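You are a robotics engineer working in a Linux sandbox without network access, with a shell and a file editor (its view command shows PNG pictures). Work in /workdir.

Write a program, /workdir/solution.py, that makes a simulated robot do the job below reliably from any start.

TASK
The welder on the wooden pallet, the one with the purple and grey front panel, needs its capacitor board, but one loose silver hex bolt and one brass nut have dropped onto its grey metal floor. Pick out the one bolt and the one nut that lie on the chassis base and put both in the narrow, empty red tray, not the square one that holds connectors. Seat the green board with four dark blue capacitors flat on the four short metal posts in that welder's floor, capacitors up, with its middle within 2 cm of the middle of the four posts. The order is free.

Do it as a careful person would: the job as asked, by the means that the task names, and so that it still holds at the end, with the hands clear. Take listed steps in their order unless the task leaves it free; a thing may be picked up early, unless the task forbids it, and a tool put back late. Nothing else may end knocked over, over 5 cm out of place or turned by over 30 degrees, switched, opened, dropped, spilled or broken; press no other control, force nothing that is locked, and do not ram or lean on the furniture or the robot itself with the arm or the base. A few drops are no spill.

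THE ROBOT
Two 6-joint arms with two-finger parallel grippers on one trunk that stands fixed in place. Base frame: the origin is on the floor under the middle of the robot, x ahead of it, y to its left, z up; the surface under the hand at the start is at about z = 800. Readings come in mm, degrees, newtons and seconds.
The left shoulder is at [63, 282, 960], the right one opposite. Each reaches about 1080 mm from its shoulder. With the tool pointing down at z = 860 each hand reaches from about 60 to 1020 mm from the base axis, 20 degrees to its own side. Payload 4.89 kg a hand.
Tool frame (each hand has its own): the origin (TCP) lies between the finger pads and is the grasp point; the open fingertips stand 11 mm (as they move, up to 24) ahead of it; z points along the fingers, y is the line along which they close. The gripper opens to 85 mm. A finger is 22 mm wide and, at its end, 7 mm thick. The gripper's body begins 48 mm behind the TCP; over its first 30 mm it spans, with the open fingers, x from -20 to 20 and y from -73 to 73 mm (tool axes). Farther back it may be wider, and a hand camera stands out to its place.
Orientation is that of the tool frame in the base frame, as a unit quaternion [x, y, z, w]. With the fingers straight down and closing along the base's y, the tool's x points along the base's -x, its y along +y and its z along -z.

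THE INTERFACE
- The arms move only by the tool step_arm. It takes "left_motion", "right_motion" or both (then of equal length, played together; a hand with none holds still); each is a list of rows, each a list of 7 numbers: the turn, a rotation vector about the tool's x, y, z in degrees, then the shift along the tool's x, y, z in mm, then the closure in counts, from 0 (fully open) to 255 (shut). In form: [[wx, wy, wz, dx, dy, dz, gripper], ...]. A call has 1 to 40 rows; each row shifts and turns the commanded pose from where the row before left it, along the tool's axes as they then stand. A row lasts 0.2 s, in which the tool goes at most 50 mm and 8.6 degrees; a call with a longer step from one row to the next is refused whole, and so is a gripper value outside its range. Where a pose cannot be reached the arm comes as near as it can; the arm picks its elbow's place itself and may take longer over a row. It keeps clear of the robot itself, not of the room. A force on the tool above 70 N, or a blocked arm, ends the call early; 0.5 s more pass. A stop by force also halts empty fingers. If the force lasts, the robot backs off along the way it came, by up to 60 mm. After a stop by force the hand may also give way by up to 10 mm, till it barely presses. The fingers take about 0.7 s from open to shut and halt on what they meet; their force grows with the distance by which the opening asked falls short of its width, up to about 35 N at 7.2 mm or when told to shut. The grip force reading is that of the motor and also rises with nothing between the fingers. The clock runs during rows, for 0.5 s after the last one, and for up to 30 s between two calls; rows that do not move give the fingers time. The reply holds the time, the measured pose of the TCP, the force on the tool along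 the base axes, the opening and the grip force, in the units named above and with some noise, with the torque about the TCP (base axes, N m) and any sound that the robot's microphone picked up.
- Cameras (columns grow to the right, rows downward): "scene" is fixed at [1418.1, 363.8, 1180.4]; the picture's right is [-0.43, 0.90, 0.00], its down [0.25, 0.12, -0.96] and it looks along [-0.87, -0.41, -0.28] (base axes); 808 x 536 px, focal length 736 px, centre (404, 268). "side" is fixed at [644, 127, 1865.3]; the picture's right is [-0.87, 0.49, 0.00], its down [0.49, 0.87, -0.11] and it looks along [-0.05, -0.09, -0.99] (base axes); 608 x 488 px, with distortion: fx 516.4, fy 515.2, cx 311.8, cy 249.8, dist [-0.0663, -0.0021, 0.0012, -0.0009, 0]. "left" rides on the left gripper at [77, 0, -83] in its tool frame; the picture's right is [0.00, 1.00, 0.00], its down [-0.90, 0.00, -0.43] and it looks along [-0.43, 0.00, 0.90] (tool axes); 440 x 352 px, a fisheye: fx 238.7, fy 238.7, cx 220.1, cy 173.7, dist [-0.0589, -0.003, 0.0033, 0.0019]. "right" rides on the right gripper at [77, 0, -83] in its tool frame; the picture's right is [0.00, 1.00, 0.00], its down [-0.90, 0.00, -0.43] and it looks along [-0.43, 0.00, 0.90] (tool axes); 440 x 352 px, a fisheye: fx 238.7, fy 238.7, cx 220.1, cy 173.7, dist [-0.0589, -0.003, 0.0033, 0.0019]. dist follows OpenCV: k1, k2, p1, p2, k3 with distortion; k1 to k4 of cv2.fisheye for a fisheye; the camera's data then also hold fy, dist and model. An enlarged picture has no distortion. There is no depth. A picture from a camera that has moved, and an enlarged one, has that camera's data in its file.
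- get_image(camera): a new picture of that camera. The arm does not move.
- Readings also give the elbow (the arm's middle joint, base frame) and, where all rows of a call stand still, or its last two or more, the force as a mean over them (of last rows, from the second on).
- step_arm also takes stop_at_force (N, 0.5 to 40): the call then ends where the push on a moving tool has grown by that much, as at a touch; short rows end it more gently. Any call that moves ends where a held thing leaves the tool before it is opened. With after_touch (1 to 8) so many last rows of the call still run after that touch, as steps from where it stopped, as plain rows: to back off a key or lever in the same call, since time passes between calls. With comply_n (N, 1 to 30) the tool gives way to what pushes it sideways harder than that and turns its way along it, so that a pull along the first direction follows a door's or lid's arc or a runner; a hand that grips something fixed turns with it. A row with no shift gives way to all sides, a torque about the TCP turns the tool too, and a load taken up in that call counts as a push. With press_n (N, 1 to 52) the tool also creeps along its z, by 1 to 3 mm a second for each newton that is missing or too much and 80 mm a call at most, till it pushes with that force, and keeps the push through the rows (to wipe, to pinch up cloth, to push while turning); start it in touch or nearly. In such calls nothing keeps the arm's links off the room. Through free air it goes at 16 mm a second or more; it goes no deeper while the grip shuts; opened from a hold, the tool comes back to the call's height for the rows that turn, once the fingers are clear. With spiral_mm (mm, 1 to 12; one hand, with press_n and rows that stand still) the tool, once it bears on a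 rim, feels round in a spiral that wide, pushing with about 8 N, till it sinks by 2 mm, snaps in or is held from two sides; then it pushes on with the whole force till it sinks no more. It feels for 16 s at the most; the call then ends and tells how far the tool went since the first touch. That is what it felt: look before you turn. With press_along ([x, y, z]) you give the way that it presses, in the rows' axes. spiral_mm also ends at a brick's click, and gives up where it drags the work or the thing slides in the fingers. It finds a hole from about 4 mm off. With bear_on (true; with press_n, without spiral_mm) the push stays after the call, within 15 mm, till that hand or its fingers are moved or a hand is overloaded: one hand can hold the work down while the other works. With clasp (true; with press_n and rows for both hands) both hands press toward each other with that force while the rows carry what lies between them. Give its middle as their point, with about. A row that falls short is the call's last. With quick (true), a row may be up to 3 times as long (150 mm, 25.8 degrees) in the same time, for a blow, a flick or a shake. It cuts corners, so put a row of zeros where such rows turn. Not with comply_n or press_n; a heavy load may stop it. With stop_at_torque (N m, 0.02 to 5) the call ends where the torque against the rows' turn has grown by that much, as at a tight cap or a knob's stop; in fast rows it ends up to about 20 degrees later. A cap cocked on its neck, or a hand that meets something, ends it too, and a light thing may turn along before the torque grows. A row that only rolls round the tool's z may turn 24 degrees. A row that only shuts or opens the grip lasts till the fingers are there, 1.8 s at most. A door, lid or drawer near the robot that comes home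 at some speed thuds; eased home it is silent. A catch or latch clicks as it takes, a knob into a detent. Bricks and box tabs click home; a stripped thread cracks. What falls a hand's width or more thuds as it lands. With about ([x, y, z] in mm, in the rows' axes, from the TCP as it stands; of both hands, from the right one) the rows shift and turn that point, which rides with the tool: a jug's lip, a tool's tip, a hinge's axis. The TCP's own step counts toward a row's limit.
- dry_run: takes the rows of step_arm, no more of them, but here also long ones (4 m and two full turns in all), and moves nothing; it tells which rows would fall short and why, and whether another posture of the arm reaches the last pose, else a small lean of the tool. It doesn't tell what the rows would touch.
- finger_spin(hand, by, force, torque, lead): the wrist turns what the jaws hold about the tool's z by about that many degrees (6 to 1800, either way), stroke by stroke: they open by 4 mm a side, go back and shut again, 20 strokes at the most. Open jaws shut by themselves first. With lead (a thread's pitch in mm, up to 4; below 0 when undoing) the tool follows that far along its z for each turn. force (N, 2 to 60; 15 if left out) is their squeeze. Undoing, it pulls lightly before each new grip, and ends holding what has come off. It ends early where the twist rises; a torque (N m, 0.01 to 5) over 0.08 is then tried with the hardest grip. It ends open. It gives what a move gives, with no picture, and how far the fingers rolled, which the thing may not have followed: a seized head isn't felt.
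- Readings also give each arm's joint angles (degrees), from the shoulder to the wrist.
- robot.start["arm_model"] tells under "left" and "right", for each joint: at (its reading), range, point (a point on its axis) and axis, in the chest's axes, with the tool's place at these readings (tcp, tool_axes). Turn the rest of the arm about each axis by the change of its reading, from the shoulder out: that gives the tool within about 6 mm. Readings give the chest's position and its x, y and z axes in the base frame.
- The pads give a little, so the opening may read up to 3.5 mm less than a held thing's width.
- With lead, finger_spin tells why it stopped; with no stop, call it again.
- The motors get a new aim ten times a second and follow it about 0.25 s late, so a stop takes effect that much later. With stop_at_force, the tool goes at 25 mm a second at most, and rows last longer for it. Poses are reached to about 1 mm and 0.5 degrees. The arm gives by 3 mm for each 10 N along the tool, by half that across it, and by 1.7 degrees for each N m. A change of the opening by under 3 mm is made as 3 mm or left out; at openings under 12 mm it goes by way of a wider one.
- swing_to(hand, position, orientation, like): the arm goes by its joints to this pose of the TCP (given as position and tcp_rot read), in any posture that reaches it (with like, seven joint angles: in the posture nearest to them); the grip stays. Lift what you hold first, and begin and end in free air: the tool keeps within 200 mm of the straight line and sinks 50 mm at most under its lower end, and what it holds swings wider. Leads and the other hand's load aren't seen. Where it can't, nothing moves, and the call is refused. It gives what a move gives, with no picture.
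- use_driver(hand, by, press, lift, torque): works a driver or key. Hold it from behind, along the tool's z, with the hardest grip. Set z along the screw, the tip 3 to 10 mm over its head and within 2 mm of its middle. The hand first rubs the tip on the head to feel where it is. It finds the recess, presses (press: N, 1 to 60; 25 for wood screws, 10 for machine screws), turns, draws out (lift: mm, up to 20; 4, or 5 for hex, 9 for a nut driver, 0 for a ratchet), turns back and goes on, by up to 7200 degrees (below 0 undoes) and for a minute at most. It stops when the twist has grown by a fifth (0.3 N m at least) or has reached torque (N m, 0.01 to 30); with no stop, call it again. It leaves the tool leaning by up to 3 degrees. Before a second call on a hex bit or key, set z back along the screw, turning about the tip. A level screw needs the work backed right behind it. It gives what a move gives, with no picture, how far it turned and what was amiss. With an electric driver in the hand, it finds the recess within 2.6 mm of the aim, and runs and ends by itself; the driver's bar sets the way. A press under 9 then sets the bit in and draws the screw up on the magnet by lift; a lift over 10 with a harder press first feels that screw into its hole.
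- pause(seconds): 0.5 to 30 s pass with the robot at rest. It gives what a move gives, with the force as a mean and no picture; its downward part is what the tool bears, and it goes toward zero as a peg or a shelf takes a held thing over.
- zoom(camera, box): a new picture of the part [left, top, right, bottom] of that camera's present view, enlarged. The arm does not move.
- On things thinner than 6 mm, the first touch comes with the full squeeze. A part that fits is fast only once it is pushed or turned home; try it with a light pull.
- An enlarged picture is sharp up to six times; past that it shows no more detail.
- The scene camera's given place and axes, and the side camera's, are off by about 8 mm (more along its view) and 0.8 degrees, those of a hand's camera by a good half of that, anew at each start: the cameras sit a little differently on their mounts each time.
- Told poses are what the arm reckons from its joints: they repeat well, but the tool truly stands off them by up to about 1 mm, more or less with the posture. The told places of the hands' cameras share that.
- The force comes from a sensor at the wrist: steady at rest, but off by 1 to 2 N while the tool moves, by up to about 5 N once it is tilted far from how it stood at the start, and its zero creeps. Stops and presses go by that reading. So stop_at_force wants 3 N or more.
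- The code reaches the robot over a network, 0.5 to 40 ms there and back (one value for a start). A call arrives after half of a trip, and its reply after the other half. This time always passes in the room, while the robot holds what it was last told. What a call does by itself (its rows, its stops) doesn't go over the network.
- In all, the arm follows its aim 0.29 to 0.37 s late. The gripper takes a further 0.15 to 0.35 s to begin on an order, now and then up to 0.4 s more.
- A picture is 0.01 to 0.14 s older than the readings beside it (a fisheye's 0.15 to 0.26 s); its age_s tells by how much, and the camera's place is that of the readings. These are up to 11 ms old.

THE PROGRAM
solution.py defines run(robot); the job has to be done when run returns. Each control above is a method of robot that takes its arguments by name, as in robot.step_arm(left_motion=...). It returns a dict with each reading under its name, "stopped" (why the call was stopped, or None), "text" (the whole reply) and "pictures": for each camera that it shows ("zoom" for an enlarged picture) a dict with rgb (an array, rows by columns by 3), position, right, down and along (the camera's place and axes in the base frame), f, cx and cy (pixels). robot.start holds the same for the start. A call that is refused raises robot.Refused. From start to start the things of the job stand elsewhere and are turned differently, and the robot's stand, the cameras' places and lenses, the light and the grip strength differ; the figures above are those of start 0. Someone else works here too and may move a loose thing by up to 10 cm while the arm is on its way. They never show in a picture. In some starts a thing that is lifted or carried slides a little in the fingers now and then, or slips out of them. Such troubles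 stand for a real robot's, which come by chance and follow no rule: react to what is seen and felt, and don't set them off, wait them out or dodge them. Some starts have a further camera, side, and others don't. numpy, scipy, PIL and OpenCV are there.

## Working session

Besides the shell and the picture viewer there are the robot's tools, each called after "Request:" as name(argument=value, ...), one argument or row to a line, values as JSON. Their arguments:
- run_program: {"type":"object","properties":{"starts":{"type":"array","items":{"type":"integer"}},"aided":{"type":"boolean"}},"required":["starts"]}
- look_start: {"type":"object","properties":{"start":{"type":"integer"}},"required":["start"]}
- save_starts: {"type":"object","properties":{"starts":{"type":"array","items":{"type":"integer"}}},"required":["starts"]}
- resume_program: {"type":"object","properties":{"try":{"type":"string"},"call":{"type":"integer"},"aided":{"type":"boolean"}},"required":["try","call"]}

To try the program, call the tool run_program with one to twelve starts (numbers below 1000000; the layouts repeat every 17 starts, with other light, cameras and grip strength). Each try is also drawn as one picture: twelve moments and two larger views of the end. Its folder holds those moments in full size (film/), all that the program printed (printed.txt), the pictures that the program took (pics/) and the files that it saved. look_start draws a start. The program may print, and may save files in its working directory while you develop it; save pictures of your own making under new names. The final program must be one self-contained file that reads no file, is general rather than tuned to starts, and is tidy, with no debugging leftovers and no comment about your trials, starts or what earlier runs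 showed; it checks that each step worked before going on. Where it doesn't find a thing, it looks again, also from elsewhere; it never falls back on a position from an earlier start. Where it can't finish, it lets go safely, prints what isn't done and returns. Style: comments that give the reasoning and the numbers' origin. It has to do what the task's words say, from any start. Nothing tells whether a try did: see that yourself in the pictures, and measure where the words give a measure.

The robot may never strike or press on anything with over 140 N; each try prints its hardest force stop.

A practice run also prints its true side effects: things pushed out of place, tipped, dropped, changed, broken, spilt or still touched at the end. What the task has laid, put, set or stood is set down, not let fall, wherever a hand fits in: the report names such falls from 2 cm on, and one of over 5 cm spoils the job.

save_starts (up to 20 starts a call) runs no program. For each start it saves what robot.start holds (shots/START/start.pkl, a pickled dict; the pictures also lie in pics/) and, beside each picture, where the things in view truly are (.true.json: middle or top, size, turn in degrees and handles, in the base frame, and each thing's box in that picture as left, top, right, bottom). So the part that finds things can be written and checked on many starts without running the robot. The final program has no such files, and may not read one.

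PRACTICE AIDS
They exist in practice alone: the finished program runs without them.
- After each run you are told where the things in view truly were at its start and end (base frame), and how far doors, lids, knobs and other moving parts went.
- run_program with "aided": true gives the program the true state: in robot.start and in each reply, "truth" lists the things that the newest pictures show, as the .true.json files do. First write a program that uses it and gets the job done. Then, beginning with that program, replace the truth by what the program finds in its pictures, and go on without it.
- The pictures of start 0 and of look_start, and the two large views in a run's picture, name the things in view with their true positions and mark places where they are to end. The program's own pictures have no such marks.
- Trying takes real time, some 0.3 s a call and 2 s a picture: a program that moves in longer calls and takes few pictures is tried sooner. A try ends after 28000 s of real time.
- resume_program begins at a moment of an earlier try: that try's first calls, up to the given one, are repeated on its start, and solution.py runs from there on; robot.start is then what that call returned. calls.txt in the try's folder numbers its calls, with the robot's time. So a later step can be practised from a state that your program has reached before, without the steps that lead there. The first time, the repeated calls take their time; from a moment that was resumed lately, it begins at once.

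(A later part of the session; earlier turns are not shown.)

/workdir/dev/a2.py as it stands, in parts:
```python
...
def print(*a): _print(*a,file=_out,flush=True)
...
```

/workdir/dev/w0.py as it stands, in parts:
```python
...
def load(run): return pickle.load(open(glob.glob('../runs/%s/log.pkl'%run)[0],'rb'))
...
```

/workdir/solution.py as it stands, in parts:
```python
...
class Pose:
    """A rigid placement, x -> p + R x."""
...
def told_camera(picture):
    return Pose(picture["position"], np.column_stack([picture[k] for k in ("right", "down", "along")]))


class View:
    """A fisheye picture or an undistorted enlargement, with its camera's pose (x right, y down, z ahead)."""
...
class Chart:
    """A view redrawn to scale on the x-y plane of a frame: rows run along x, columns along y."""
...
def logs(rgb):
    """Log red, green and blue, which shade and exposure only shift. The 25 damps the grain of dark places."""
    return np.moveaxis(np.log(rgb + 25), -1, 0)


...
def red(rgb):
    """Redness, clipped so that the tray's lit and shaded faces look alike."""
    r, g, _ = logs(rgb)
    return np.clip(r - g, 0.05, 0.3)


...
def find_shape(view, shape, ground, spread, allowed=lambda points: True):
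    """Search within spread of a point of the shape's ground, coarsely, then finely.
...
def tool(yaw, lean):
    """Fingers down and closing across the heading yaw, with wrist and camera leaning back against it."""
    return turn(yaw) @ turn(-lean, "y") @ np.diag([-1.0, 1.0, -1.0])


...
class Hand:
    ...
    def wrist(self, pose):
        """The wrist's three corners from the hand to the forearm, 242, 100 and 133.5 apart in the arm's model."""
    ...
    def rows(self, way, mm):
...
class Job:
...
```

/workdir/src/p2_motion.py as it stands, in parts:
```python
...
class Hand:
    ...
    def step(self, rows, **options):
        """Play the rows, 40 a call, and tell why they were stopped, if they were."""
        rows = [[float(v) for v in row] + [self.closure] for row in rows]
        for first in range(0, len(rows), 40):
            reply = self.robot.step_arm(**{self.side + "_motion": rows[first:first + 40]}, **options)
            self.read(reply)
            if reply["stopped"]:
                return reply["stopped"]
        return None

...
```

Request:
run_program(
  starts=[5101,5102,5103,5105,5107,5109,5111,5115,5108,5104],
)

```text
start 5101: the program ran to its end; ended at 215 s after 114 calls; force stops 0; side effects: none; picture: runs/017_start5101/film.png
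truly, at the start (base frame, mm): hex bolt middle [847.0, -97.0, 814.0], turned -90.0 degrees; red bolt tray middle [568.0, 259.0, 811.0], turned 109.0 degrees; brass nut middle [856.0, -152.0, 813.0], turned -90.0 degrees; capacitor board middle [369.0, -10.0, 825.0], turned -90.0 degrees; welder chassis board standoffs top [861.0, -116.0, 820.0], turned -86.0 degrees; current knob middle [837.0, -296.0, 960.0], turned to 0.0 degrees (shut -135.0, open 135.0); spade terminal middle [658.0, 112.0, 803.0], turned 134.0 degrees; current wire connector middle [869.0, -314.0, 1022.0], turned -105.0 degrees; current twisted wires middle [870.0, -278.0, 1015.0]; spare black air screwdriver middle [684.0, 326.0, 821.0], turned 0.0 degrees; connector housing middle [628.0, -436.0, 808.0], turned -56.0 degrees; sleeved lead connector middle [662.0, 39.0, 803.0], turned 162.0 degrees; driver bit middle [744.0, -214.0, 818.0], slid to 0.0 (shut 0.0, open 3.0); left pallet stop middle [759.0, 217.0, 800.0], turned to -0.0 degrees (shut 0.0, open 175.0); connector housing middle [662.0, -436.0, 808.0], turned 44.0 degrees; lamp twisted wires middle [893.0, -232.0, 1002.0]
truly, at the end (base frame, mm): hex bolt middle [544.0, 246.0, 808.0], turned -43.0 degrees; red bolt tray middle [568.0, 259.0, 811.0], turned 109.0 degrees; brass nut middle [585.0, 264.0, 807.0], turned -44.0 degrees; capacitor board middle [860.0, -116.0, 845.0], turned -86.0 degrees; welder chassis board standoffs top [861.0, -116.0, 820.0], turned -86.0 degrees; hand brush middle [310.0, 770.0, 839.0], turned -86.0 degrees; current knob middle [837.0, -296.0, 960.0], turned to 0.0 degrees (shut -135.0, open 135.0); small screw middle [710.0, -151.0, 811.0], turned -96.0 degrees; small screw middle [710.0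, -144.0, 811.0], turned 82.0 degrees; small screw middle [717.0, -162.0, 811.0], turned 82.0 degrees; current twisted wires middle [870.0, -278.0, 1015.0]; small screw middle [710.0, -136.0, 811.0], turned -136.0 degrees; small screw middle [717.0, -155.0, 811.0], turned -115.0 degrees; small screw middle [710.0, -129.0, 811.0], turned 46.0 degrees; small screw middle [717.0, -148.0, 811.0], turned -112.0 degrees; small screw middle [723.0, -166.0, 811.0], turned -159.0 degrees
truly, parts that move: current knob turns from -135 (shut) to 135 (open) degrees: 0 at the start, 0 to 0 on the way, 0 at the end; driver bit slides from 0 (shut) to 3 (open) mm: 0 at the start, 0 to 0 on the way, 0 at the end; left pallet stop turns from 0 (shut) to 175 (open) degrees: -0 at the start, -0 to -0 on the way, -0 at the end; fan rotor turns from 0 (shut) to 360 (open) degrees: -0 at the start, -0 to -0 on the way, -0 at the end; arc force knob turns from -135 (shut) to 135 (open) degrees: 0 at the start, 0 to 0 on the way, 0 at the end; breaker toggle turns from -25 (shut) to 25 (open) degrees: -25 at the start, -25 to -25 on the way, -25 at the end
the nut and the bolt are in the narrow tray, and the board is seated

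start 5102: the program ran to its end; ended at 436 s after 221 calls; force stops 0; side effects: none; picture: runs/017_start5102/film.png
truly, at the start (base frame, mm): hex bolt middle [897.0, -97.0, 814.0], turned -90.0 degrees; red bolt tray middle [639.0, 416.0, 811.0], turned -155.0 degrees; brass nut middle [906.0, -152.0, 813.0], turned -90.0 degrees; capacitor board middle [505.0, 88.0, 825.0], turned -90.0 degrees; welder chassis board standoffs top [911.0, -116.0, 820.0], turned -86.0 degrees; current knob middle [887.0, -296.0, 960.0], turned to 0.0 degrees (shut -135.0, open 135.0); current wire connector middle [919.0, -314.0, 1022.0], turned -105.0 degrees; current twisted wires middle [920.0, -278.0, 1015.0]; connector housing middle [678.0, -436.0, 808.0], turned -56.0 degrees; driver bit middle [794.0, -214.0, 818.0], slid to 0.0 (shut 0.0, open 3.0); connector housing middle [712.0, -436.0, 808.0], turned 44.0 degrees; lamp twisted wires middle [943.0, -232.0, 1002.0]; red connector tray middle [695.0, -452.0, 811.0], turned -88.0 degrees; arc force twisted wires middle [953.0, -259.0, 1018.0]; connector housing middle [678.0, -470.0, 808.0], turned -25.0 degrees; lamp wire connector middle [944.0, -198.0, 1009.0], turned -113.0 degrees
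truly, at the end (base frame, mm): hex bolt middle [625.0, 428.0, 808.0], turned -82.0 degrees; red bolt tray middle [639.0, 416.0, 811.0], turned -155.0 degrees; brass nut middle [645.0, 398.0, 807.0], turned -43.0 degrees; capacitor board middle [911.0, -116.0, 845.0], turned -86.0 degrees; welder chassis board standoffs top [911.0, -116.0, 820.0], turned -86.0 degrees; hand brush middle [360.0, 770.0, 839.0], turned -86.0 degrees; small screw middle [760.0, -151.0, 811.0], turned -96.0 degrees; small screw middle [760.0, -144.0, 811.0], turned 82.0 degrees; small screw middle [760.0, -136.0, 811.0], turned -136.0 degrees; small screw middle [767.0, -162.0, 811.0], turned 82.0 degrees; small screw middle [767.0, -155.0, 811.0], turned -115.0 degrees; small screw middle [760.0, -129.0, 811.0], turned 46.0 degrees; small screw middle [767.0, -148.0, 811.0], turned -112.0 degrees; small screw middle [760.0, -121.0, 811.0], turned -99.0 degrees; small screw middle [767.0, -140.0, 811.0], turned -9.0 degrees; small screw middle [773.0, -166.0, 811.0], turned -159.0 degrees
truly, parts that move: current knob turns from -135 (shut) to 135 (open) degrees: 0 at the start, 0 to 0 on the way, 0 at the end; driver bit slides from 0 (shut) to 3 (open) mm: 0 at the start, 0 to 0 on the way, 0 at the end; left pallet stop turns from 0 (shut) to 175 (open) degrees: -0 at the start, -0 to -0 on the way, -0 at the end; fan rotor turns from 0 (shut) to 360 (open) degrees: -0 at the start, -0 to -0 on the way, -0 at the end; breaker toggle turns from -25 (shut) to 25 (open) degrees: -25 at the start, -25 to -25 on the way, -25 at the end; arc force knob turns from -135 (shut) to 135 (open) degrees: 0 at the start, 0 to 0 on the way, 0 at the end; conveyor roller 10 turns from 0 (shut)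 to 360 (open) degrees: 0 at the start, 0 to 0 on the way, 0 at the end; bare chassis breaker toggle turns from -25 (shut) to 25 (open) degrees: -25 at the start, -25 to -25 on the way, -25 at the end
setback: the arm fell short
setback: the arm fell short
setback: the arm fell short
setback: the arm fell short
setback: the arm fell short
setback: the arm fell short
setback: the arm fell short
setback: the arm fell short
stopped: 8 tries weren't enough
the nut and the bolt are in the narrow tray, and the board is seated

start 5103: the program ran to its end; ended at 215 s after 122 calls; force stops 0; side effects: none; picture: runs/017_start5103/film.png
truly, at the start (base frame, mm): hex bolt middle [897.0, -97.0, 814.0], turned -90.0 degrees; red bolt tray middle [635.0, 13.0, 811.0], turned 84.0 degrees; brass nut middle [906.0, -152.0, 813.0], turned -90.0 degrees; capacitor board middle [454.0, 87.0, 825.0], turned -90.0 degrees; welder chassis board standoffs top [911.0, -116.0, 820.0], turned -86.0 degrees; current knob middle [887.0, -296.0, 960.0], turned to 0.0 degrees (shut -135.0, open 135.0); current wire connector middle [919.0, -314.0, 1022.0], turned -105.0 degrees; current twisted wires middle [920.0, -278.0, 1015.0]; connector housing middle [678.0, -436.0, 808.0], turned -56.0 degrees; connector housing middle [712.0, -436.0, 808.0], turned 44.0 degrees; red connector tray middle [695.0, -452.0, 811.0], turned -88.0 degrees; connector housing middle [678.0, -470.0, 808.0], turned -25.0 degrees; connector housing middle [712.0, -470.0, 808.0], turned -60.0 degrees; arc force twisted wires middle [953.0, -259.0, 1018.0]; lamp twisted wires middle [943.0, -232.0, 1002.0]; driver direction switch middle [872.0, -377.0, 843.0], turned to 0.0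 degrees (shut 0.0, open 90.0)
truly, at the end (base frame, mm): hex bolt middle [610.0, 12.0, 809.0], turned -60.0 degrees; red bolt tray middle [635.0, 13.0, 811.0], turned 84.0 degrees; brass nut middle [651.0, 12.0, 807.0], turned -61.0 degrees; capacitor board middle [910.0, -116.0, 845.0], turned -86.0 degrees; welder chassis board standoffs top [911.0, -116.0, 820.0], turned -86.0 degrees; hand brush middle [360.0, 770.0, 839.0], turned -86.0 degrees; small screw middle [760.0, -151.0, 811.0], turned -96.0 degrees; small screw middle [760.0, -144.0, 811.0], turned 82.0 degrees; small screw middle [760.0, -136.0, 811.0], turned -136.0 degrees; small screw middle [767.0, -162.0, 811.0], turned 82.0 degrees; small screw middle [767.0, -155.0, 811.0], turned -115.0 degrees; small screw middle [760.0, -129.0, 811.0], turned 46.0 degrees; small screw middle [767.0, -148.0, 811.0], turned -112.0 degrees; small screw middle [760.0, -121.0, 811.0], turned -99.0 degrees
truly, parts that move: current knob turns from -135 (shut) to 135 (open) degrees: 0 at the start, 0 to 0 on the way, 0 at the end; driver direction switch turns from 0 (shut) to 90 (open) degrees: 0 at the start, 0 to 0 on the way, 0 at the end; left pallet stop turns from 0 (shut) to 175 (open) degrees: -0 at the start, -0 to -0 on the way, -0 at the end; fan rotor turns from 0 (shut) to 360 (open) degrees: -0 at the start, -0 to -0 on the way, -0 at the end; driver bit slides from 0 (shut) to 3 (open) mm: 0 at the start, 0 to 0 on the way, 0 at the end; arc force knob turns from -135 (shut) to 135 (open) degrees: 0 at the start, 0 to 0 on the way, 0 at the end; breaker toggle turns from -25 (shut) to 25 (open) degrees: -25 at the start, -25 to -25 on the way, -25 at the end
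setback: the board isn't where it was
the nut and the bolt are in the narrow tray, and the board is seated

start 5105: the program ran to its end; ended at 228 s after 124 calls; force stops 0; side effects: none; picture: runs/017_start5105/film.png
truly, at the start (base frame, mm): hex bolt middle [947.0, -97.0, 814.0], turned -90.0 degrees; red bolt tray middle [613.0, 244.0, 811.0], turned 145.0 degrees; brass nut middle [956.0, -152.0, 813.0], turned -90.0 degrees; capacitor board middle [503.0, -40.0, 825.0], turned -90.0 degrees; welder chassis board standoffs top [961.0, -116.0, 820.0], turned -86.0 degrees; spare black air screwdriver middle [784.0, 326.0, 821.0], turned 0.0 degrees; connector housing middle [728.0, -436.0, 808.0], turned -56.0 degrees; current knob middle [937.0, -296.0, 960.0], turned to 0.0 degrees (shut -135.0, open 135.0); driver bit middle [844.0, -214.0, 818.0], slid to 0.0 (shut 0.0, open 3.0); connector housing middle [762.0, -436.0, 808.0], turned 44.0 degrees; spade terminal middle [758.0, 112.0, 803.0], turned 134.0 degrees; red connector tray middle [745.0, -452.0, 811.0], turned -88.0 degrees; connector housing middle [728.0, -470.0, 808.0], turned -25.0 degrees; current twisted wires middle [970.0, -278.0, 1015.0]; current wire connector middle [969.0, -314.0, 1022.0], turned -105.0 degrees; screw dish middle [837.0, -136.0, 810.0], turned -90.0 degrees
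truly, at the end (base frame, mm): hex bolt middle [596.0, 223.0, 808.0], turned -49.0 degrees; red bolt tray middle [613.0, 244.0, 811.0], turned 145.0 degrees; brass nut middle [620.0, 256.0, 807.0], turned -47.0 degrees; capacitor board middle [960.0, -116.0, 845.0], turned -86.0 degrees; welder chassis board standoffs top [961.0, -116.0, 820.0], turned -86.0 degrees; hand brush middle [410.0, 770.0, 839.0], turned -86.0 degrees
truly, parts that move: current knob turns from -135 (shut) to 135 (open) degrees: 0 at the start, 0 to 0 on the way, 0 at the end; driver bit slides from 0 (shut) to 3 (open) mm: 0 at the start, 0 to 0 on the way, 0 at the end; left pallet stop turns from 0 (shut) to 175 (open) degrees: -0 at the start, -0 to -0 on the way, -0 at the end; fan rotor turns from 0 (shut) to 360 (open) degrees: -0 at the start, -0 to -0 on the way, -0 at the end; arc force knob turns from -135 (shut) to 135 (open) degrees: 0 at the start, 0 to 0 on the way, 0 at the end; breaker toggle turns from -25 (shut) to 25 (open) degrees: -25 at the start, -25 to -25 on the way, -25 at the end
setback: the board isn't where it was
the nut and the bolt are in the narrow tray, and the board is seated

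start 5107: the program ran to its end; ended at 235 s after 132 calls; force stops 0; side effects: none; picture: runs/017_start5107/film.png
truly, at the start (base frame, mm): hex bolt middle [847.0, -147.0, 814.0], turned -90.0 degrees; red bolt tray middle [462.0, 284.0, 811.0], turned -63.0 degrees; brass nut middle [856.0, -202.0, 813.0], turned -90.0 degrees; capacitor board middle [363.0, -111.0, 825.0], turned -90.0 degrees; welder chassis board standoffs top [861.0, -166.0, 820.0], turned -86.0 degrees; current knob middle [837.0, -346.0, 960.0], turned to 0.0 degrees (shut -135.0, open 135.0); current wire connector middle [869.0, -364.0, 1022.0], turned -105.0 degrees; current twisted wires middle [870.0, -328.0, 1015.0]; connector housing middle [628.0, -486.0, 808.0], turned -56.0 degrees; connector housing middle [662.0, -486.0, 808.0], turned 44.0 degrees; spade terminal middle [658.0, 62.0, 803.0], turned 134.0 degrees; red connector tray middle [645.0, -502.0, 811.0], turned -88.0 degrees; connector housing middle [628.0, -520.0, 808.0], turned -25.0 degrees; connector housing middle [662.0, -520.0, 808.0], turned -60.0 degrees; driver bit middle [744.0, -264.0, 818.0], slid to 0.0 (shut 0.0, open 3.0); air screwdriver middle [790.0, -381.0, 819.0], turned 23.0 degrees
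truly, at the end (base frame, mm): hex bolt middle [438.0, 267.0, 808.0], turned -35.0 degrees; red bolt tray middle [462.0, 284.0, 811.0], turned -63.0 degrees; brass nut middle [475.0, 289.0, 807.0], turned -37.0 degrees; capacitor board middle [860.0, -166.0, 845.0], turned -87.0 degrees; welder chassis board standoffs top [861.0, -166.0, 820.0], turned -86.0 degrees; hand brush middle [310.0, 720.0, 839.0], turned -86.0 degrees; small screw middle [710.0, -201.0, 811.0], turned -96.0 degrees; small screw middle [710.0, -194.0, 811.0], turned 82.0 degrees; small screw middle [710.0, -186.0, 811.0], turned -136.0 degrees; small screw middle [710.0, -179.0, 811.0], turned 46.0 degrees; small screw middle [710.0, -171.0, 811.0], turned -99.0 degrees; small screw middle [717.0, -212.0, 811.0], turned 82.0 degrees; small screw middle [717.0, -205.0, 811.0], turned -115.0 degrees; small screw middle [717.0, -198.0, 811.0], turned -112.0 degrees; small screw middle [717.0, -190.0, 811.0], turned -9.0 degrees; small screw middle [717.0, -182.0, 811.0], turned 90.0 degrees
truly, parts that move: current knob turns from -135 (shut) to 135 (open) degrees: 0 at the start, 0 to 0 on the way, 0 at the end; driver bit slides from 0 (shut) to 3 (open) mm: 0 at the start, 0 to 0 on the way, 0 at the end; fan rotor turns from 0 (shut) to 360 (open) degrees: -0 at the start, -0 to -0 on the way, -0 at the end; breaker toggle turns from -25 (shut) to 25 (open) degrees: -25 at the start, -25 to -25 on the way, -25 at the end; left pallet stop turns from 0 (shut) to 175 (open) degrees: -0 at the start, -0 to -0 on the way, -0 at the end
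setback: stopped in row 5 (right hand): the held thing left the tool; the commanded pose is now the measured one
the nut and the bolt are in the narrow tray, and the board is seated

start 5109: the program ran to its end; ended at 209 s after 116 calls; force stops 0; side effects: none; picture: runs/017_start5109/film.png
truly, at the start (base frame, mm): hex bolt middle [847.0, -47.0, 814.0], turned -90.0 degrees; red bolt tray middle [445.0, 331.0, 811.0], turned -55.0 degrees; brass nut middle [856.0, -102.0, 813.0], turned -90.0 degrees; capacitor board middle [394.0, -16.0, 825.0], turned -90.0 degrees; welder chassis board standoffs top [861.0, -66.0, 820.0], turned -86.0 degrees; current knob middle [837.0, -246.0, 960.0], turned to 0.0 degrees (shut -135.0, open 135.0); current wire connector middle [869.0, -264.0, 1022.0], turned -105.0 degrees; current twisted wires middle [870.0, -228.0, 1015.0]; lamp twisted wires middle [893.0, -182.0, 1002.0]; arc force twisted wires middle [903.0, -209.0, 1018.0]; welder front panel middle [869.0, -224.0, 905.0], turned -86.0 degrees; arc force knob middle [904.0, -242.0, 960.0], turned to 0.0 degrees (shut -135.0, open 135.0); lamp wire connector middle [895.0, -148.0, 1009.0], turned -113.0 degrees; arc force wire connector middle [915.0, -194.0, 1054.0], turned -132.0 degrees; driver bit middle [744.0, -164.0, 818.0], slid to 0.0 (shut 0.0, open 3.0); air screwdriver middle [790.0, -281.0, 819.0], turned 23.0 degrees
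truly, at the end (base frame, mm): hex bolt middle [424.0, 314.0, 808.0], turned -36.0 degrees; red bolt tray middle [445.0, 331.0, 811.0], turned -55.0 degrees; brass nut middle [457.0, 338.0, 807.0], turned -35.0 degrees; capacitor board middle [861.0, -66.0, 845.0], turned -86.0 degrees; welder chassis board standoffs top [861.0, -66.0, 820.0], turned -86.0 degrees; hand brush middle [310.0, 820.0, 839.0], turned -86.0 degrees; current knob middle [837.0, -246.0, 960.0], turned to 0.0 degrees (shut -135.0, open 135.0); connector housing middle [628.0, -386.0, 808.0], turned -56.0 degrees; current wire connector middle [869.0, -264.0, 1022.0], turned -105.0 degrees; current twisted wires middle [870.0, -228.0, 1015.0]; connector housing middle [662.0, -386.0, 808.0], turned 44.0 degrees; red connector tray middle [645.0, -402.0, 811.0], turned -88.0 degrees; connector housing middle [628.0, -420.0, 808.0], turned -25.0 degrees; small screw middle [710.0, -101.0, 811.0], turned -96.0 degrees; driver bit middle [741.0, -166.0, 818.0], slid to 0.0 (shut 0.0, open 3.0); small screw middle [717.0, -112.0, 811.0], turned 82.0 degrees
truly, parts that move: current knob turns from -135 (shut) to 135 (open) degrees: 0 at the start, 0 to 0 on the way, 0 at the end; arc force knob turns from -135 (shut) to 135 (open) degrees: 0 at the start, 0 to 0 on the way, 0 at the end; driver bit slides from 0 (shut) to 3 (open) mm: 0 at the start, 0 to 0 on the way, 0 at the end; fan rotor turns from 0 (shut) to 360 (open) degrees: -0 at the start, -0 to -0 on the way, 0 at the end; left pallet stop turns from 0 (shut) to 175 (open) degrees: -0 at the start, -0 to -0 on the way, -0 at the end; breaker toggle turns from -25 (shut) to 25 (open) degrees: -25 at the start, -25 to -25 on the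 way, -25 at the end
the nut and the bolt are in the narrow tray, and the board is seated

start 5111: the program ran to its end; ended at 207 s after 116 calls; force stops 0; side effects: none; picture: runs/017_start5111/film.png
truly, at the start (base frame, mm): hex bolt middle [897.0, -97.0, 814.0], turned -90.0 degrees; red bolt tray middle [495.0, 188.0, 811.0], turned 66.0 degrees; brass nut middle [906.0, -152.0, 813.0], turned -90.0 degrees; capacitor board middle [491.0, -2.0, 825.0], turned -90.0 degrees; welder chassis board standoffs top [911.0, -116.0, 820.0], turned -86.0 degrees; spade terminal middle [708.0, 112.0, 803.0], turned 134.0 degrees; sleeved lead connector middle [712.0, 39.0, 803.0], turned 162.0 degrees; red lead middle [789.0, 46.0, 817.0]; current knob middle [887.0, -296.0, 960.0], turned to 0.0 degrees (shut -135.0, open 135.0); driver bit middle [794.0, -214.0, 818.0], slid to 0.0 (shut 0.0, open 3.0); current twisted wires middle [920.0, -278.0, 1015.0]; spare black air screwdriver middle [734.0, 326.0, 821.0], turned 0.0 degrees; sleeved lead middle [797.0, 19.0, 814.0]; connector housing middle [678.0, -436.0, 808.0], turned -56.0 degrees; current wire connector middle [919.0, -314.0, 1022.0], turned -105.0 degrees; screw dish middle [787.0, -136.0, 810.0], turned -90.0 degrees
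truly, at the end (base frame, mm): hex bolt middle [475.0, 189.0, 808.0], turned -43.0 degrees; red bolt tray middle [496.0, 188.0, 811.0], turned 65.0 degrees; brass nut middle [515.0, 180.0, 807.0], turned -45.0 degrees; capacitor board middle [910.0, -115.0, 845.0], turned -86.0 degrees; welder chassis board standoffs top [911.0, -116.0, 820.0], turned -86.0 degrees; hand brush middle [360.0, 770.0, 839.0], turned -86.0 degrees; small screw middle [760.0, -151.0, 811.0], turned -96.0 degrees; small screw middle [760.0, -144.0, 811.0], turned 82.0 degrees; small screw middle [760.0, -136.0, 811.0], turned -136.0 degrees; small screw middle [767.0, -162.0, 811.0], turned 82.0 degrees; small screw middle [767.0, -155.0, 811.0], turned -115.0 degrees; small screw middle [760.0, -129.0, 811.0], turned 46.0 degrees; small screw middle [767.0, -148.0, 811.0], turned -112.0 degrees
truly, parts that move: current knob turns from -135 (shut) to 135 (open) degrees: 0 at the start, 0 to 0 on the way, 0 at the end; driver bit slides from 0 (shut) to 3 (open) mm: 0 at the start, 0 to 0 on the way, 0 at the end; left pallet stop turns from 0 (shut) to 175 (open) degrees: -0 at the start, -0 to -0 on the way, -0 at the end; fan rotor turns from 0 (shut) to 360 (open) degrees: -0 at the start, -0 to -0 on the way, -0 at the end; breaker toggle turns from -25 (shut) to 25 (open) degrees: -25 at the start, -25 to -25 on the way, -25 at the end; arc force knob turns from -135 (shut) to 135 (open) degrees: 0 at the start, 0 to 0 on the way, 0 at the end
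the nut and the bolt are in the narrow tray, and the board is seated

start 5115: the program ran to its end; ended at 248 s after 133 calls; force stops 0; side effects: none; picture: runs/017_start5115/film.png
truly, at the start (base frame, mm): hex bolt middle [847.0, -97.0, 814.0], turned -90.0 degrees; red bolt tray middle [447.0, 314.0, 811.0], turned -53.0 degrees; brass nut middle [856.0, -152.0, 813.0], turned -90.0 degrees; capacitor board middle [350.0, -8.0, 825.0], turned -90.0 degrees; welder chassis board standoffs top [861.0, -116.0, 820.0], turned -86.0 degrees; current knob middle [837.0, -296.0, 960.0], turned to 0.0 degrees (shut -135.0, open 135.0); current wire connector middle [869.0, -314.0, 1022.0], turned -105.0 degrees; current twisted wires middle [870.0, -278.0, 1015.0]; connector housing middle [628.0, -436.0, 808.0], turned -56.0 degrees; driver bit middle [744.0, -214.0, 818.0], slid to 0.0 (shut 0.0, open 3.0); connector housing middle [662.0, -436.0, 808.0], turned 44.0 degrees; lamp twisted wires middle [893.0, -232.0, 1002.0]; arc force twisted wires middle [903.0, -259.0, 1018.0]; red connector tray middle [645.0, -452.0, 811.0], turned -88.0 degrees; lamp wire connector middle [894.0, -198.0, 1009.0], turned -113.0 degrees; connector housing middle [628.0, -470.0, 808.0], turned -25.0 degrees
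truly, at the end (base frame, mm): hex bolt middle [429.0, 294.0, 809.0], turned -41.0 degrees; red bolt tray middle [447.0, 314.0, 811.0], turned -53.0 degrees; brass nut middle [456.0, 319.0, 810.0], turned -96.0 degrees; capacitor board middle [862.0, -115.0, 845.0], turned -86.0 degrees; welder chassis board standoffs top [861.0, -116.0, 820.0], turned -86.0 degrees; hand brush middle [310.0, 770.0, 839.0], turned -86.0 degrees; current knob middle [837.0, -296.0, 960.0], turned to 0.0 degrees (shut -135.0, open 135.0); small screw middle [710.0, -144.0, 811.0], turned 82.0 degrees; current twisted wires middle [870.0, -278.0, 1015.0]; small screw middle [717.0, -162.0, 811.0], turned 82.0 degrees; small screw middle [710.0, -136.0, 811.0], turned -136.0 degrees; small screw middle [717.0, -155.0, 811.0], turned -115.0 degrees; small screw middle [710.0, -129.0, 811.0], turned 46.0 degrees; small screw middle [717.0, -148.0, 811.0], turned -112.0 degrees; current wire connector middle [869.0, -314.0, 1022.0], turned -105.0 degrees; small screw middle [723.0, -166.0, 811.0], turned -159.0 degrees
truly, parts that move: current knob turns from -135 (shut) to 135 (open) degrees: 0 at the start, 0 to 0 on the way, 0 at the end; driver bit slides from 0 (shut) to 3 (open) mm: 0 at the start, 0 to 0 on the way, 0 at the end; fan rotor turns from 0 (shut) to 360 (open) degrees: -0 at the start, -0 to -0 on the way, -0 at the end; arc force knob turns from -135 (shut) to 135 (open) degrees: 0 at the start, 0 to 0 on the way, 0 at the end; left pallet stop turns from 0 (shut) to 175 (open) degrees: -0 at the start, -0 to -0 on the way, -0 at the end; breaker toggle turns from -25 (shut) to 25 (open) degrees: -25 at the start, -25 to -25 on the way, -25 at the end
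setback: stopped in row 30 (right hand): the held thing left the tool; the commanded pose is now the measured one
the nut and the bolt are in the narrow tray, and the board is seated

start 5108: the program ran to its end; ended at 216 s after 117 calls; force stops 0; side effects: none; picture: runs/017_start5108/film.png
truly, at the start (base frame, mm): hex bolt middle [947.0, -147.0, 814.0], turned -90.0 degrees; red bolt tray middle [528.0, 247.0, 811.0], turned 151.0 degrees; brass nut middle [956.0, -202.0, 813.0], turned -90.0 degrees; capacitor board middle [613.0, -142.0, 825.0], turned -90.0 degrees; welder chassis board standoffs top [961.0, -166.0, 820.0], turned -86.0 degrees; current knob middle [937.0, -346.0, 960.0], turned to 0.0 degrees (shut -135.0, open 135.0); driver bit middle [844.0, -264.0, 818.0], slid to 0.0 (shut 0.0, open 3.0); current twisted wires middle [970.0, -328.0, 1015.0]; connector housing middle [728.0, -486.0, 808.0], turned -56.0 degrees; current wire connector middle [969.0, -364.0, 1022.0], turned -105.0 degrees; connector housing middle [762.0, -486.0, 808.0], turned 44.0 degrees; red connector tray middle [745.0, -502.0, 811.0], turned -88.0 degrees; connector housing middle [728.0, -520.0, 808.0], turned -25.0 degrees; screw dish middle [837.0, -186.0, 810.0], turned -90.0 degrees; lamp twisted wires middle [993.0, -282.0, 1002.0]; connector housing middle [762.0, -520.0, 808.0], turned -60.0 degrees
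truly, at the end (base frame, mm): hex bolt middle [516.0, 227.0, 808.0], turned -42.0 degrees; red bolt tray middle [528.0, 247.0, 811.0], turned 151.0 degrees; brass nut middle [534.0, 260.0, 807.0], turned -41.0 degrees; capacitor board middle [961.0, -166.0, 845.0], turned -86.0 degrees; welder chassis board standoffs top [961.0, -166.0, 820.0], turned -86.0 degrees; hand brush middle [410.0, 720.0, 839.0], turned -86.0 degrees
truly, parts that move: current knob turns from -135 (shut) to 135 (open) degrees: 0 at the start, 0 to 0 on the way, 0 at the end; driver bit slides from 0 (shut) to 3 (open) mm: 0 at the start, 0 to 0 on the way, 0 at the end; fan rotor turns from 0 (shut) to 360 (open) degrees: -0 at the start, -0 to -0 on the way, -0 at the end; arc force knob turns from -135 (shut) to 135 (open) degrees: 0 at the start, 0 to 0 on the way, 0 at the end; left pallet stop turns from 0 (shut) to 175 (open) degrees: -0 at the start, -0 to -0 on the way, -0 at the end
the nut and the bolt are in the narrow tray, and the board is seated

start 5104: the program ran to its end; ended at 218 s after 116 calls; force stops 0; side effects: none; picture: runs/017_start5104/film.png
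truly, at the start (base frame, mm): hex bolt middle [947.0, -97.0, 814.0], turned -90.0 degrees; red bolt tray middle [553.0, 348.0, 811.0], turned 24.0 degrees; brass nut middle [956.0, -152.0, 813.0], turned -90.0 degrees; capacitor board middle [606.0, -84.0, 825.0], turned -90.0 degrees; welder chassis board standoffs top [961.0, -116.0, 820.0], turned -86.0 degrees; current knob middle [937.0, -296.0, 960.0], turned to 0.0 degrees (shut -135.0, open 135.0); current wire connector middle [969.0, -314.0, 1022.0], turned -105.0 degrees; current twisted wires middle [970.0, -278.0, 1015.0]; connector housing middle [728.0, -436.0, 808.0], turned -56.0 degrees; driver bit middle [844.0, -214.0, 818.0], slid to 0.0 (shut 0.0, open 3.0); connector housing middle [762.0, -436.0, 808.0], turned 44.0 degrees; red connector tray middle [745.0, -452.0, 811.0], turned -88.0 degrees; connector housing middle [728.0, -470.0, 808.0], turned -25.0 degrees; lamp twisted wires middle [993.0, -232.0, 1002.0]; connector housing middle [762.0, -470.0, 808.0], turned -60.0 degrees; screw dish middle [837.0, -136.0, 810.0], turned -90.0 degrees
truly, at the end (base frame, mm): hex bolt middle [538.0, 357.0, 808.0], turned -52.0 degrees; red bolt tray middle [553.0, 348.0, 811.0], turned 24.0 degrees; brass nut middle [557.0, 329.0, 807.0], turned -41.0 degrees; capacitor board middle [961.0, -116.0, 845.0], turned -86.0 degrees; welder chassis board standoffs top [961.0, -116.0, 820.0], turned -86.0 degrees; hand brush middle [410.0, 770.0, 839.0], turned -86.0 degrees
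truly, parts that move: current knob turns from -135 (shut) to 135 (open) degrees: 0 at the start, 0 to 0 on the way, 0 at the end; driver bit slides from 0 (shut) to 3 (open) mm: 0 at the start, 0 to 0 on the way, 0 at the end; fan rotor turns from 0 (shut) to 360 (open) degrees: -0 at the start, -0 to -0 on the way, 0 at the end; left pallet stop turns from 0 (shut) to 175 (open) degrees: -0 at the start, -0 to -0 on the way, -0 at the end
the nut and the bolt are in the narrow tray, and the board is seated
```

View /workdir/runs/017_start5102/film.png

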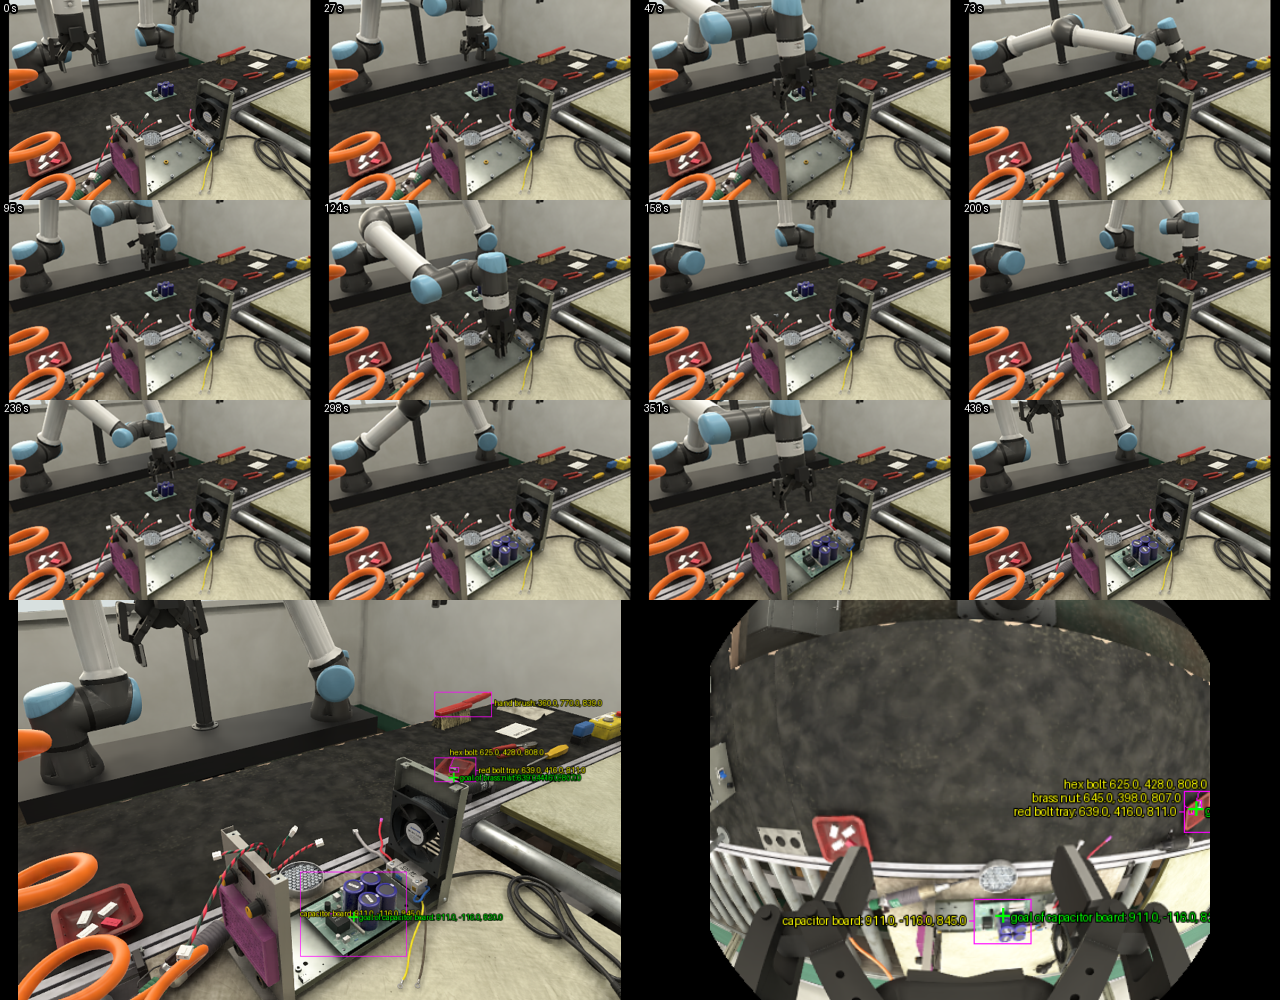

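```bash
cd /workdir && sed -n 140,222p runs/017_start5102/calls.txt | sed 's/step_arm/m/; s/ s / /' | tr '\n' ';'; echo; ls runs/017_start5102/pics | grep -v json | tail -12 | tr '\n' ' '
```

```text
140 269.3 get_image;141 272.9 m;142 272.9 get_image;143 277.1 m;144 278.0 m;145 279.3 m;146 280.2 m;147 285.8 m;148 285.8 zoom;149 290.2 m;150 290.2 get_image;151 293.7 m;152 293.7 get_image;153 297.9 m;154 298.8 m;155 300.1 m;156 301.0 m;157 306.7 m;158 306.7 zoom;159 311.1 m;160 311.1 get_image;161 314.6 m;162 314.6 get_image;163 318.8 m;164 319.9 m;165 321.2 m;166 322.1 m;167 327.7 m;168 329.0 m;169 329.0 zoom;170 333.4 m;171 333.4 get_image;172 336.9 m;173 336.9 get_image;174 341.1 m;175 342.0 m;176 343.3 m;177 344.2 m;178 349.8 m;179 351.1 m;180 351.1 zoom;181 355.5 m;182 355.5 get_image;183 359.0 m;184 359.0 get_image;185 363.4 m;186 364.3 m;187 365.6 m;188 366.5 m;189 372.1 m;190 373.4 m;191 373.4 zoom;192 377.8 m;193 377.8 get_image;194 381.3 m;195 381.3 get_image;196 385.5 m;197 386.5 m;198 387.8 m;199 388.7 m;200 394.3 m;201 394.3 zoom;202 398.7 m;203 398.7 get_image;204 402.2 m;205 402.2 get_image;206 406.4 m;207 407.3 m;208 408.6 m;209 409.5 m;210 415.1 m;211 416.4 m;212 416.4 zoom;213 420.8 m;214 420.8 get_image;215 424.3 m;216 424.3 get_image;217 428.5 m;218 429.4 m;219 430.7 m;220 431.6 m;221 436.2 m;
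215_zoom.png 217_right.png 219_right.png 227_zoom.png 229_right.png 231_right.png 238_zoom.png 240_right.png 242_right.png 250_zoom.png 252_right.png 254_right.png 
```

```bash
cd /workdir && cat > /tmp/t/tray.py <<'EOF'
import sys,pickle,importlib.util,numpy as np,json,glob
from PIL import Image
spec=importlib.util.spec_from_file_location('s','/workdir/solution.py'); S=importlib.util.module_from_spec(spec); spec.loader.exec_module(S)
class R: start=pickle.load(open('/workdir/shots/8/start.pkl','rb'))
J=S.Job(R)
for x,y in ((470, 80), (400, -150), (400, 300), (600, 0)):
    P=S.Pose((x,y,1170),S.tool(0,-2)); print('bench',x,y,[round(np.linalg.norm(h.wrist(P)[2]-h.base)) for h in (J.right,J.left)])
for x in (900,780,1020):
    print('welder',[round(np.linalg.norm(J.right.wrist(S.Pose((min(x-160,740),y,1110),S.tool(0,8)))[2]-J.right.base)) for y in (-100,-250,50)])
def view(f):
    d=json.load(open(f[:-4]+'.json')); d['rgb']=np.array(Image.open(f).convert('RGB')); return S.View(d,S.told_camera(d)),d
for f in sorted(glob.glob('runs/017_start5102/pics/*right.png')):
    v,d=view(f)
    if d['position'][2]>1240:
        mid=np.array([d['position'][0]+57,d['position'][1],800])
        s,p=S.find_shape(v,S.TRAY,mid,(300,500)); print(f[-13:],np.round(d['position']),round(s,2),p.p.round(),round(p.yaw))
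W=Image.new('RGB',(1320,352))
for k,n in enumerate(('007','217','219')): W.paste(Image.open(f'runs/017_start5102/pics/{n}_right.png').convert('RGB'),(440*k,0))
W.save('/tmp/m.png')
EOF
timeout 300 python3 /tmp/t/tray.py
```

```text
bench 470 80 [705, 621]
bench 400 -150 [556, 717]
bench 400 300 [825, 516]
bench 600 0 [735, 735]
welder [716, 671, 785]
welder [628, 577, 704]
welder [716, 671, 785]
007_right.png [ 395.   81. 1255.] 1.0 [639. 414. 822.] 110
028_right.png [ 395.   81. 1254.] 1.01 [640. 414. 822.] 115
066_right.png [ 396.   80. 1255.] 1.01 [639. 414. 822.] 112
170_right.png [ 396.   80. 1256.] 0.98 [639. 414. 822.] 110
172_right.png [ 326. -150. 1255.] 0.73 [ 688. -493.  822.] 148
181_right.png [ 394.   80. 1254.] 0.96 [640. 414. 822.] 118
183_right.png [ 325. -148. 1255.] 0.74 [ 686. -492.  822.] 148
192_right.png [ 396.   80. 1256.] 0.97 [639. 414. 822.] 110
195_right.png [ 325. -150. 1255.] 0.75 [ 688. -492.  822.] 148
205_right.png [ 397.   82. 1257.] 0.97 [639. 414. 822.] 110
207_right.png [ 325. -150. 1256.] 0.74 [ 687. -492.  822.] 148
217_right.png [ 394.   80. 1253.] 0.97 [639. 414. 822.] 110
219_right.png [ 326. -149. 1256.] 0.73 [ 686. -493.  822.] 148
229_right.png [ 395.   78. 1256.] 0.98 [638. 413. 822.] 110
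231_right.png [ 325. -149. 1256.] 0.74 [ 687. -493.  822.] 148
240_right.png [ 396.   79. 1256.] 0.97 [639. 413. 822.] 110
242_right.png [ 325. -149. 1255.] 0.74 [ 687. -493.  822.] 148
252_right.png [ 396.   81. 1256.] 0.96 [639. 414. 822.] 110
254_right.png [ 324. -149. 1255.] 0.73 [ 688. -493.  822.] 148
```

View /tmp/m.png

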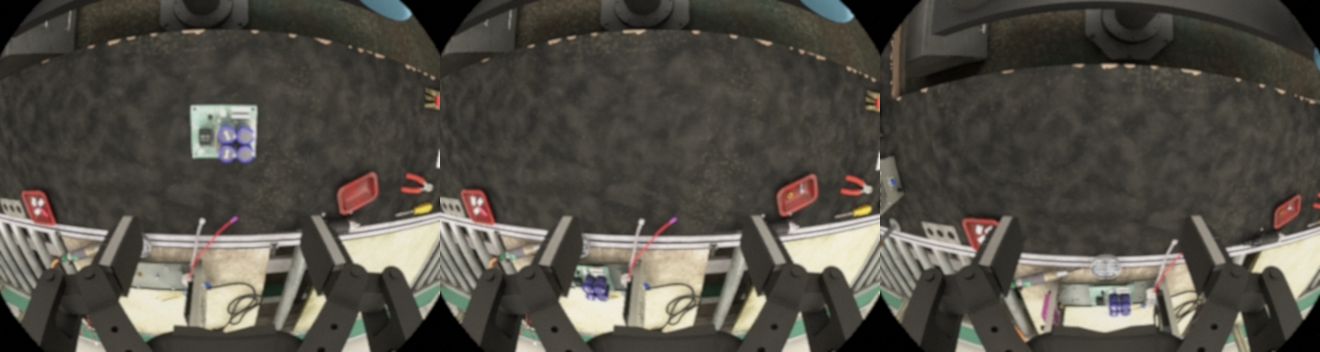

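```bash
cd /workdir && cat > /tmp/t/tray2.py <<'EOF'
import sys,pickle,importlib.util,numpy as np,json,glob,cv2,os
from PIL import Image
spec=importlib.util.spec_from_file_location('s','/workdir/solution.py'); S=importlib.util.module_from_spec(spec); spec.loader.exec_module(S)
def view(f):
    d=json.load(open(f[:-4]+'.json')); d['rgb']=np.array(Image.open(f).convert('RGB')); return S.View(d,S.told_camera(d)),d
tiles=[];rows=[]
for r in sorted(glob.glob('runs/01[247]_start*')):
    fs=[f for f in sorted(glob.glob(r+'/pics/*right.png')) if not f.endswith('000_right.png')]
    v,d=view(fs[0])
    s,p=S.find_shape(v,S.TRAY,np.array([450,80,800.]),(300,500))
    c=S.Chart(v,S.Pose(p.p),112,1.0); R,G,B=S.logs(c.rgb); x=R-G
    rows.append((s,r[-9:],p.p[:2].round(),round(float(np.median(x)),3),round(float(np.median(x[92:132,92:132])),3),c.rgb,S.red(c.rgb)))
rows.sort(key=lambda r:r[0])
for r in rows: print(round(r[0],2),*r[1:5])
W=np.zeros((450,225*5,3),np.uint8)
for k,r in enumerate(rows[:4]+rows[-1:]):
    W[:225,225*k:225*k+225]=r[5].clip(0,255); W[225:,225*k:225*k+225]=((r[6]-0.05)/0.25*255)[...,None]
Image.fromarray(W).save('/tmp/m.png')
EOF
timeout 500 python3 /tmp/t/tray2.py
```

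```text
1.0 start5102 [639. 414.] 0.038 0.505
1.07 start2042 [635. 418.] 0.012 0.511
1.08 start5101 [569. 259.] 0.095 0.513
1.16 start3406 [612. 376.] -0.012 0.393
1.16 start5105 [612. 241.] 0.092 0.443
1.17 start5104 [553. 348.] 0.014 0.388
1.19 start5108 [527. 252.] 0.05 0.444
1.19 start3404 [559. 346.] 0.032 0.464
1.19 start5109 [447. 328.] 0.053 0.494
1.2 start3416 [590. 312.] 0.025 0.354
1.21 start3412 [613.  58.] -0.027 0.388
1.22 start2043 [630.   8.] 0.046 0.487
1.22 start3400 [577. 267.] -0.005 0.38
1.22 start3414 [605. 288.] -0.01 0.388
1.22 start3408 [533. 250.] -0.001 0.418
1.22 start5111 [501. 187.] 0.002 0.335
1.23 start5107 [456. 283.] -0.001 0.483
1.23 start2051 [496. 189.] -0.056 0.366
1.23 start2049 [446. 330.] 0.019 0.494
1.24 start5103 [633.   9.] 0.02 0.465
1.24 start2055 [441. 308.] 0.003 0.448
1.24 start2045 [609. 247.] -0.033 0.367
1.24 start3413 [573. 212.] 0.024 0.427
1.24 start2041 [569. 252.] -0.009 0.391
1.25 start3410 [514. 195.] 0.001 0.366
1.25 start5115 [444. 305.] 0.015 0.491
1.25 start2047 [464. 284.] 0.003 0.525
```

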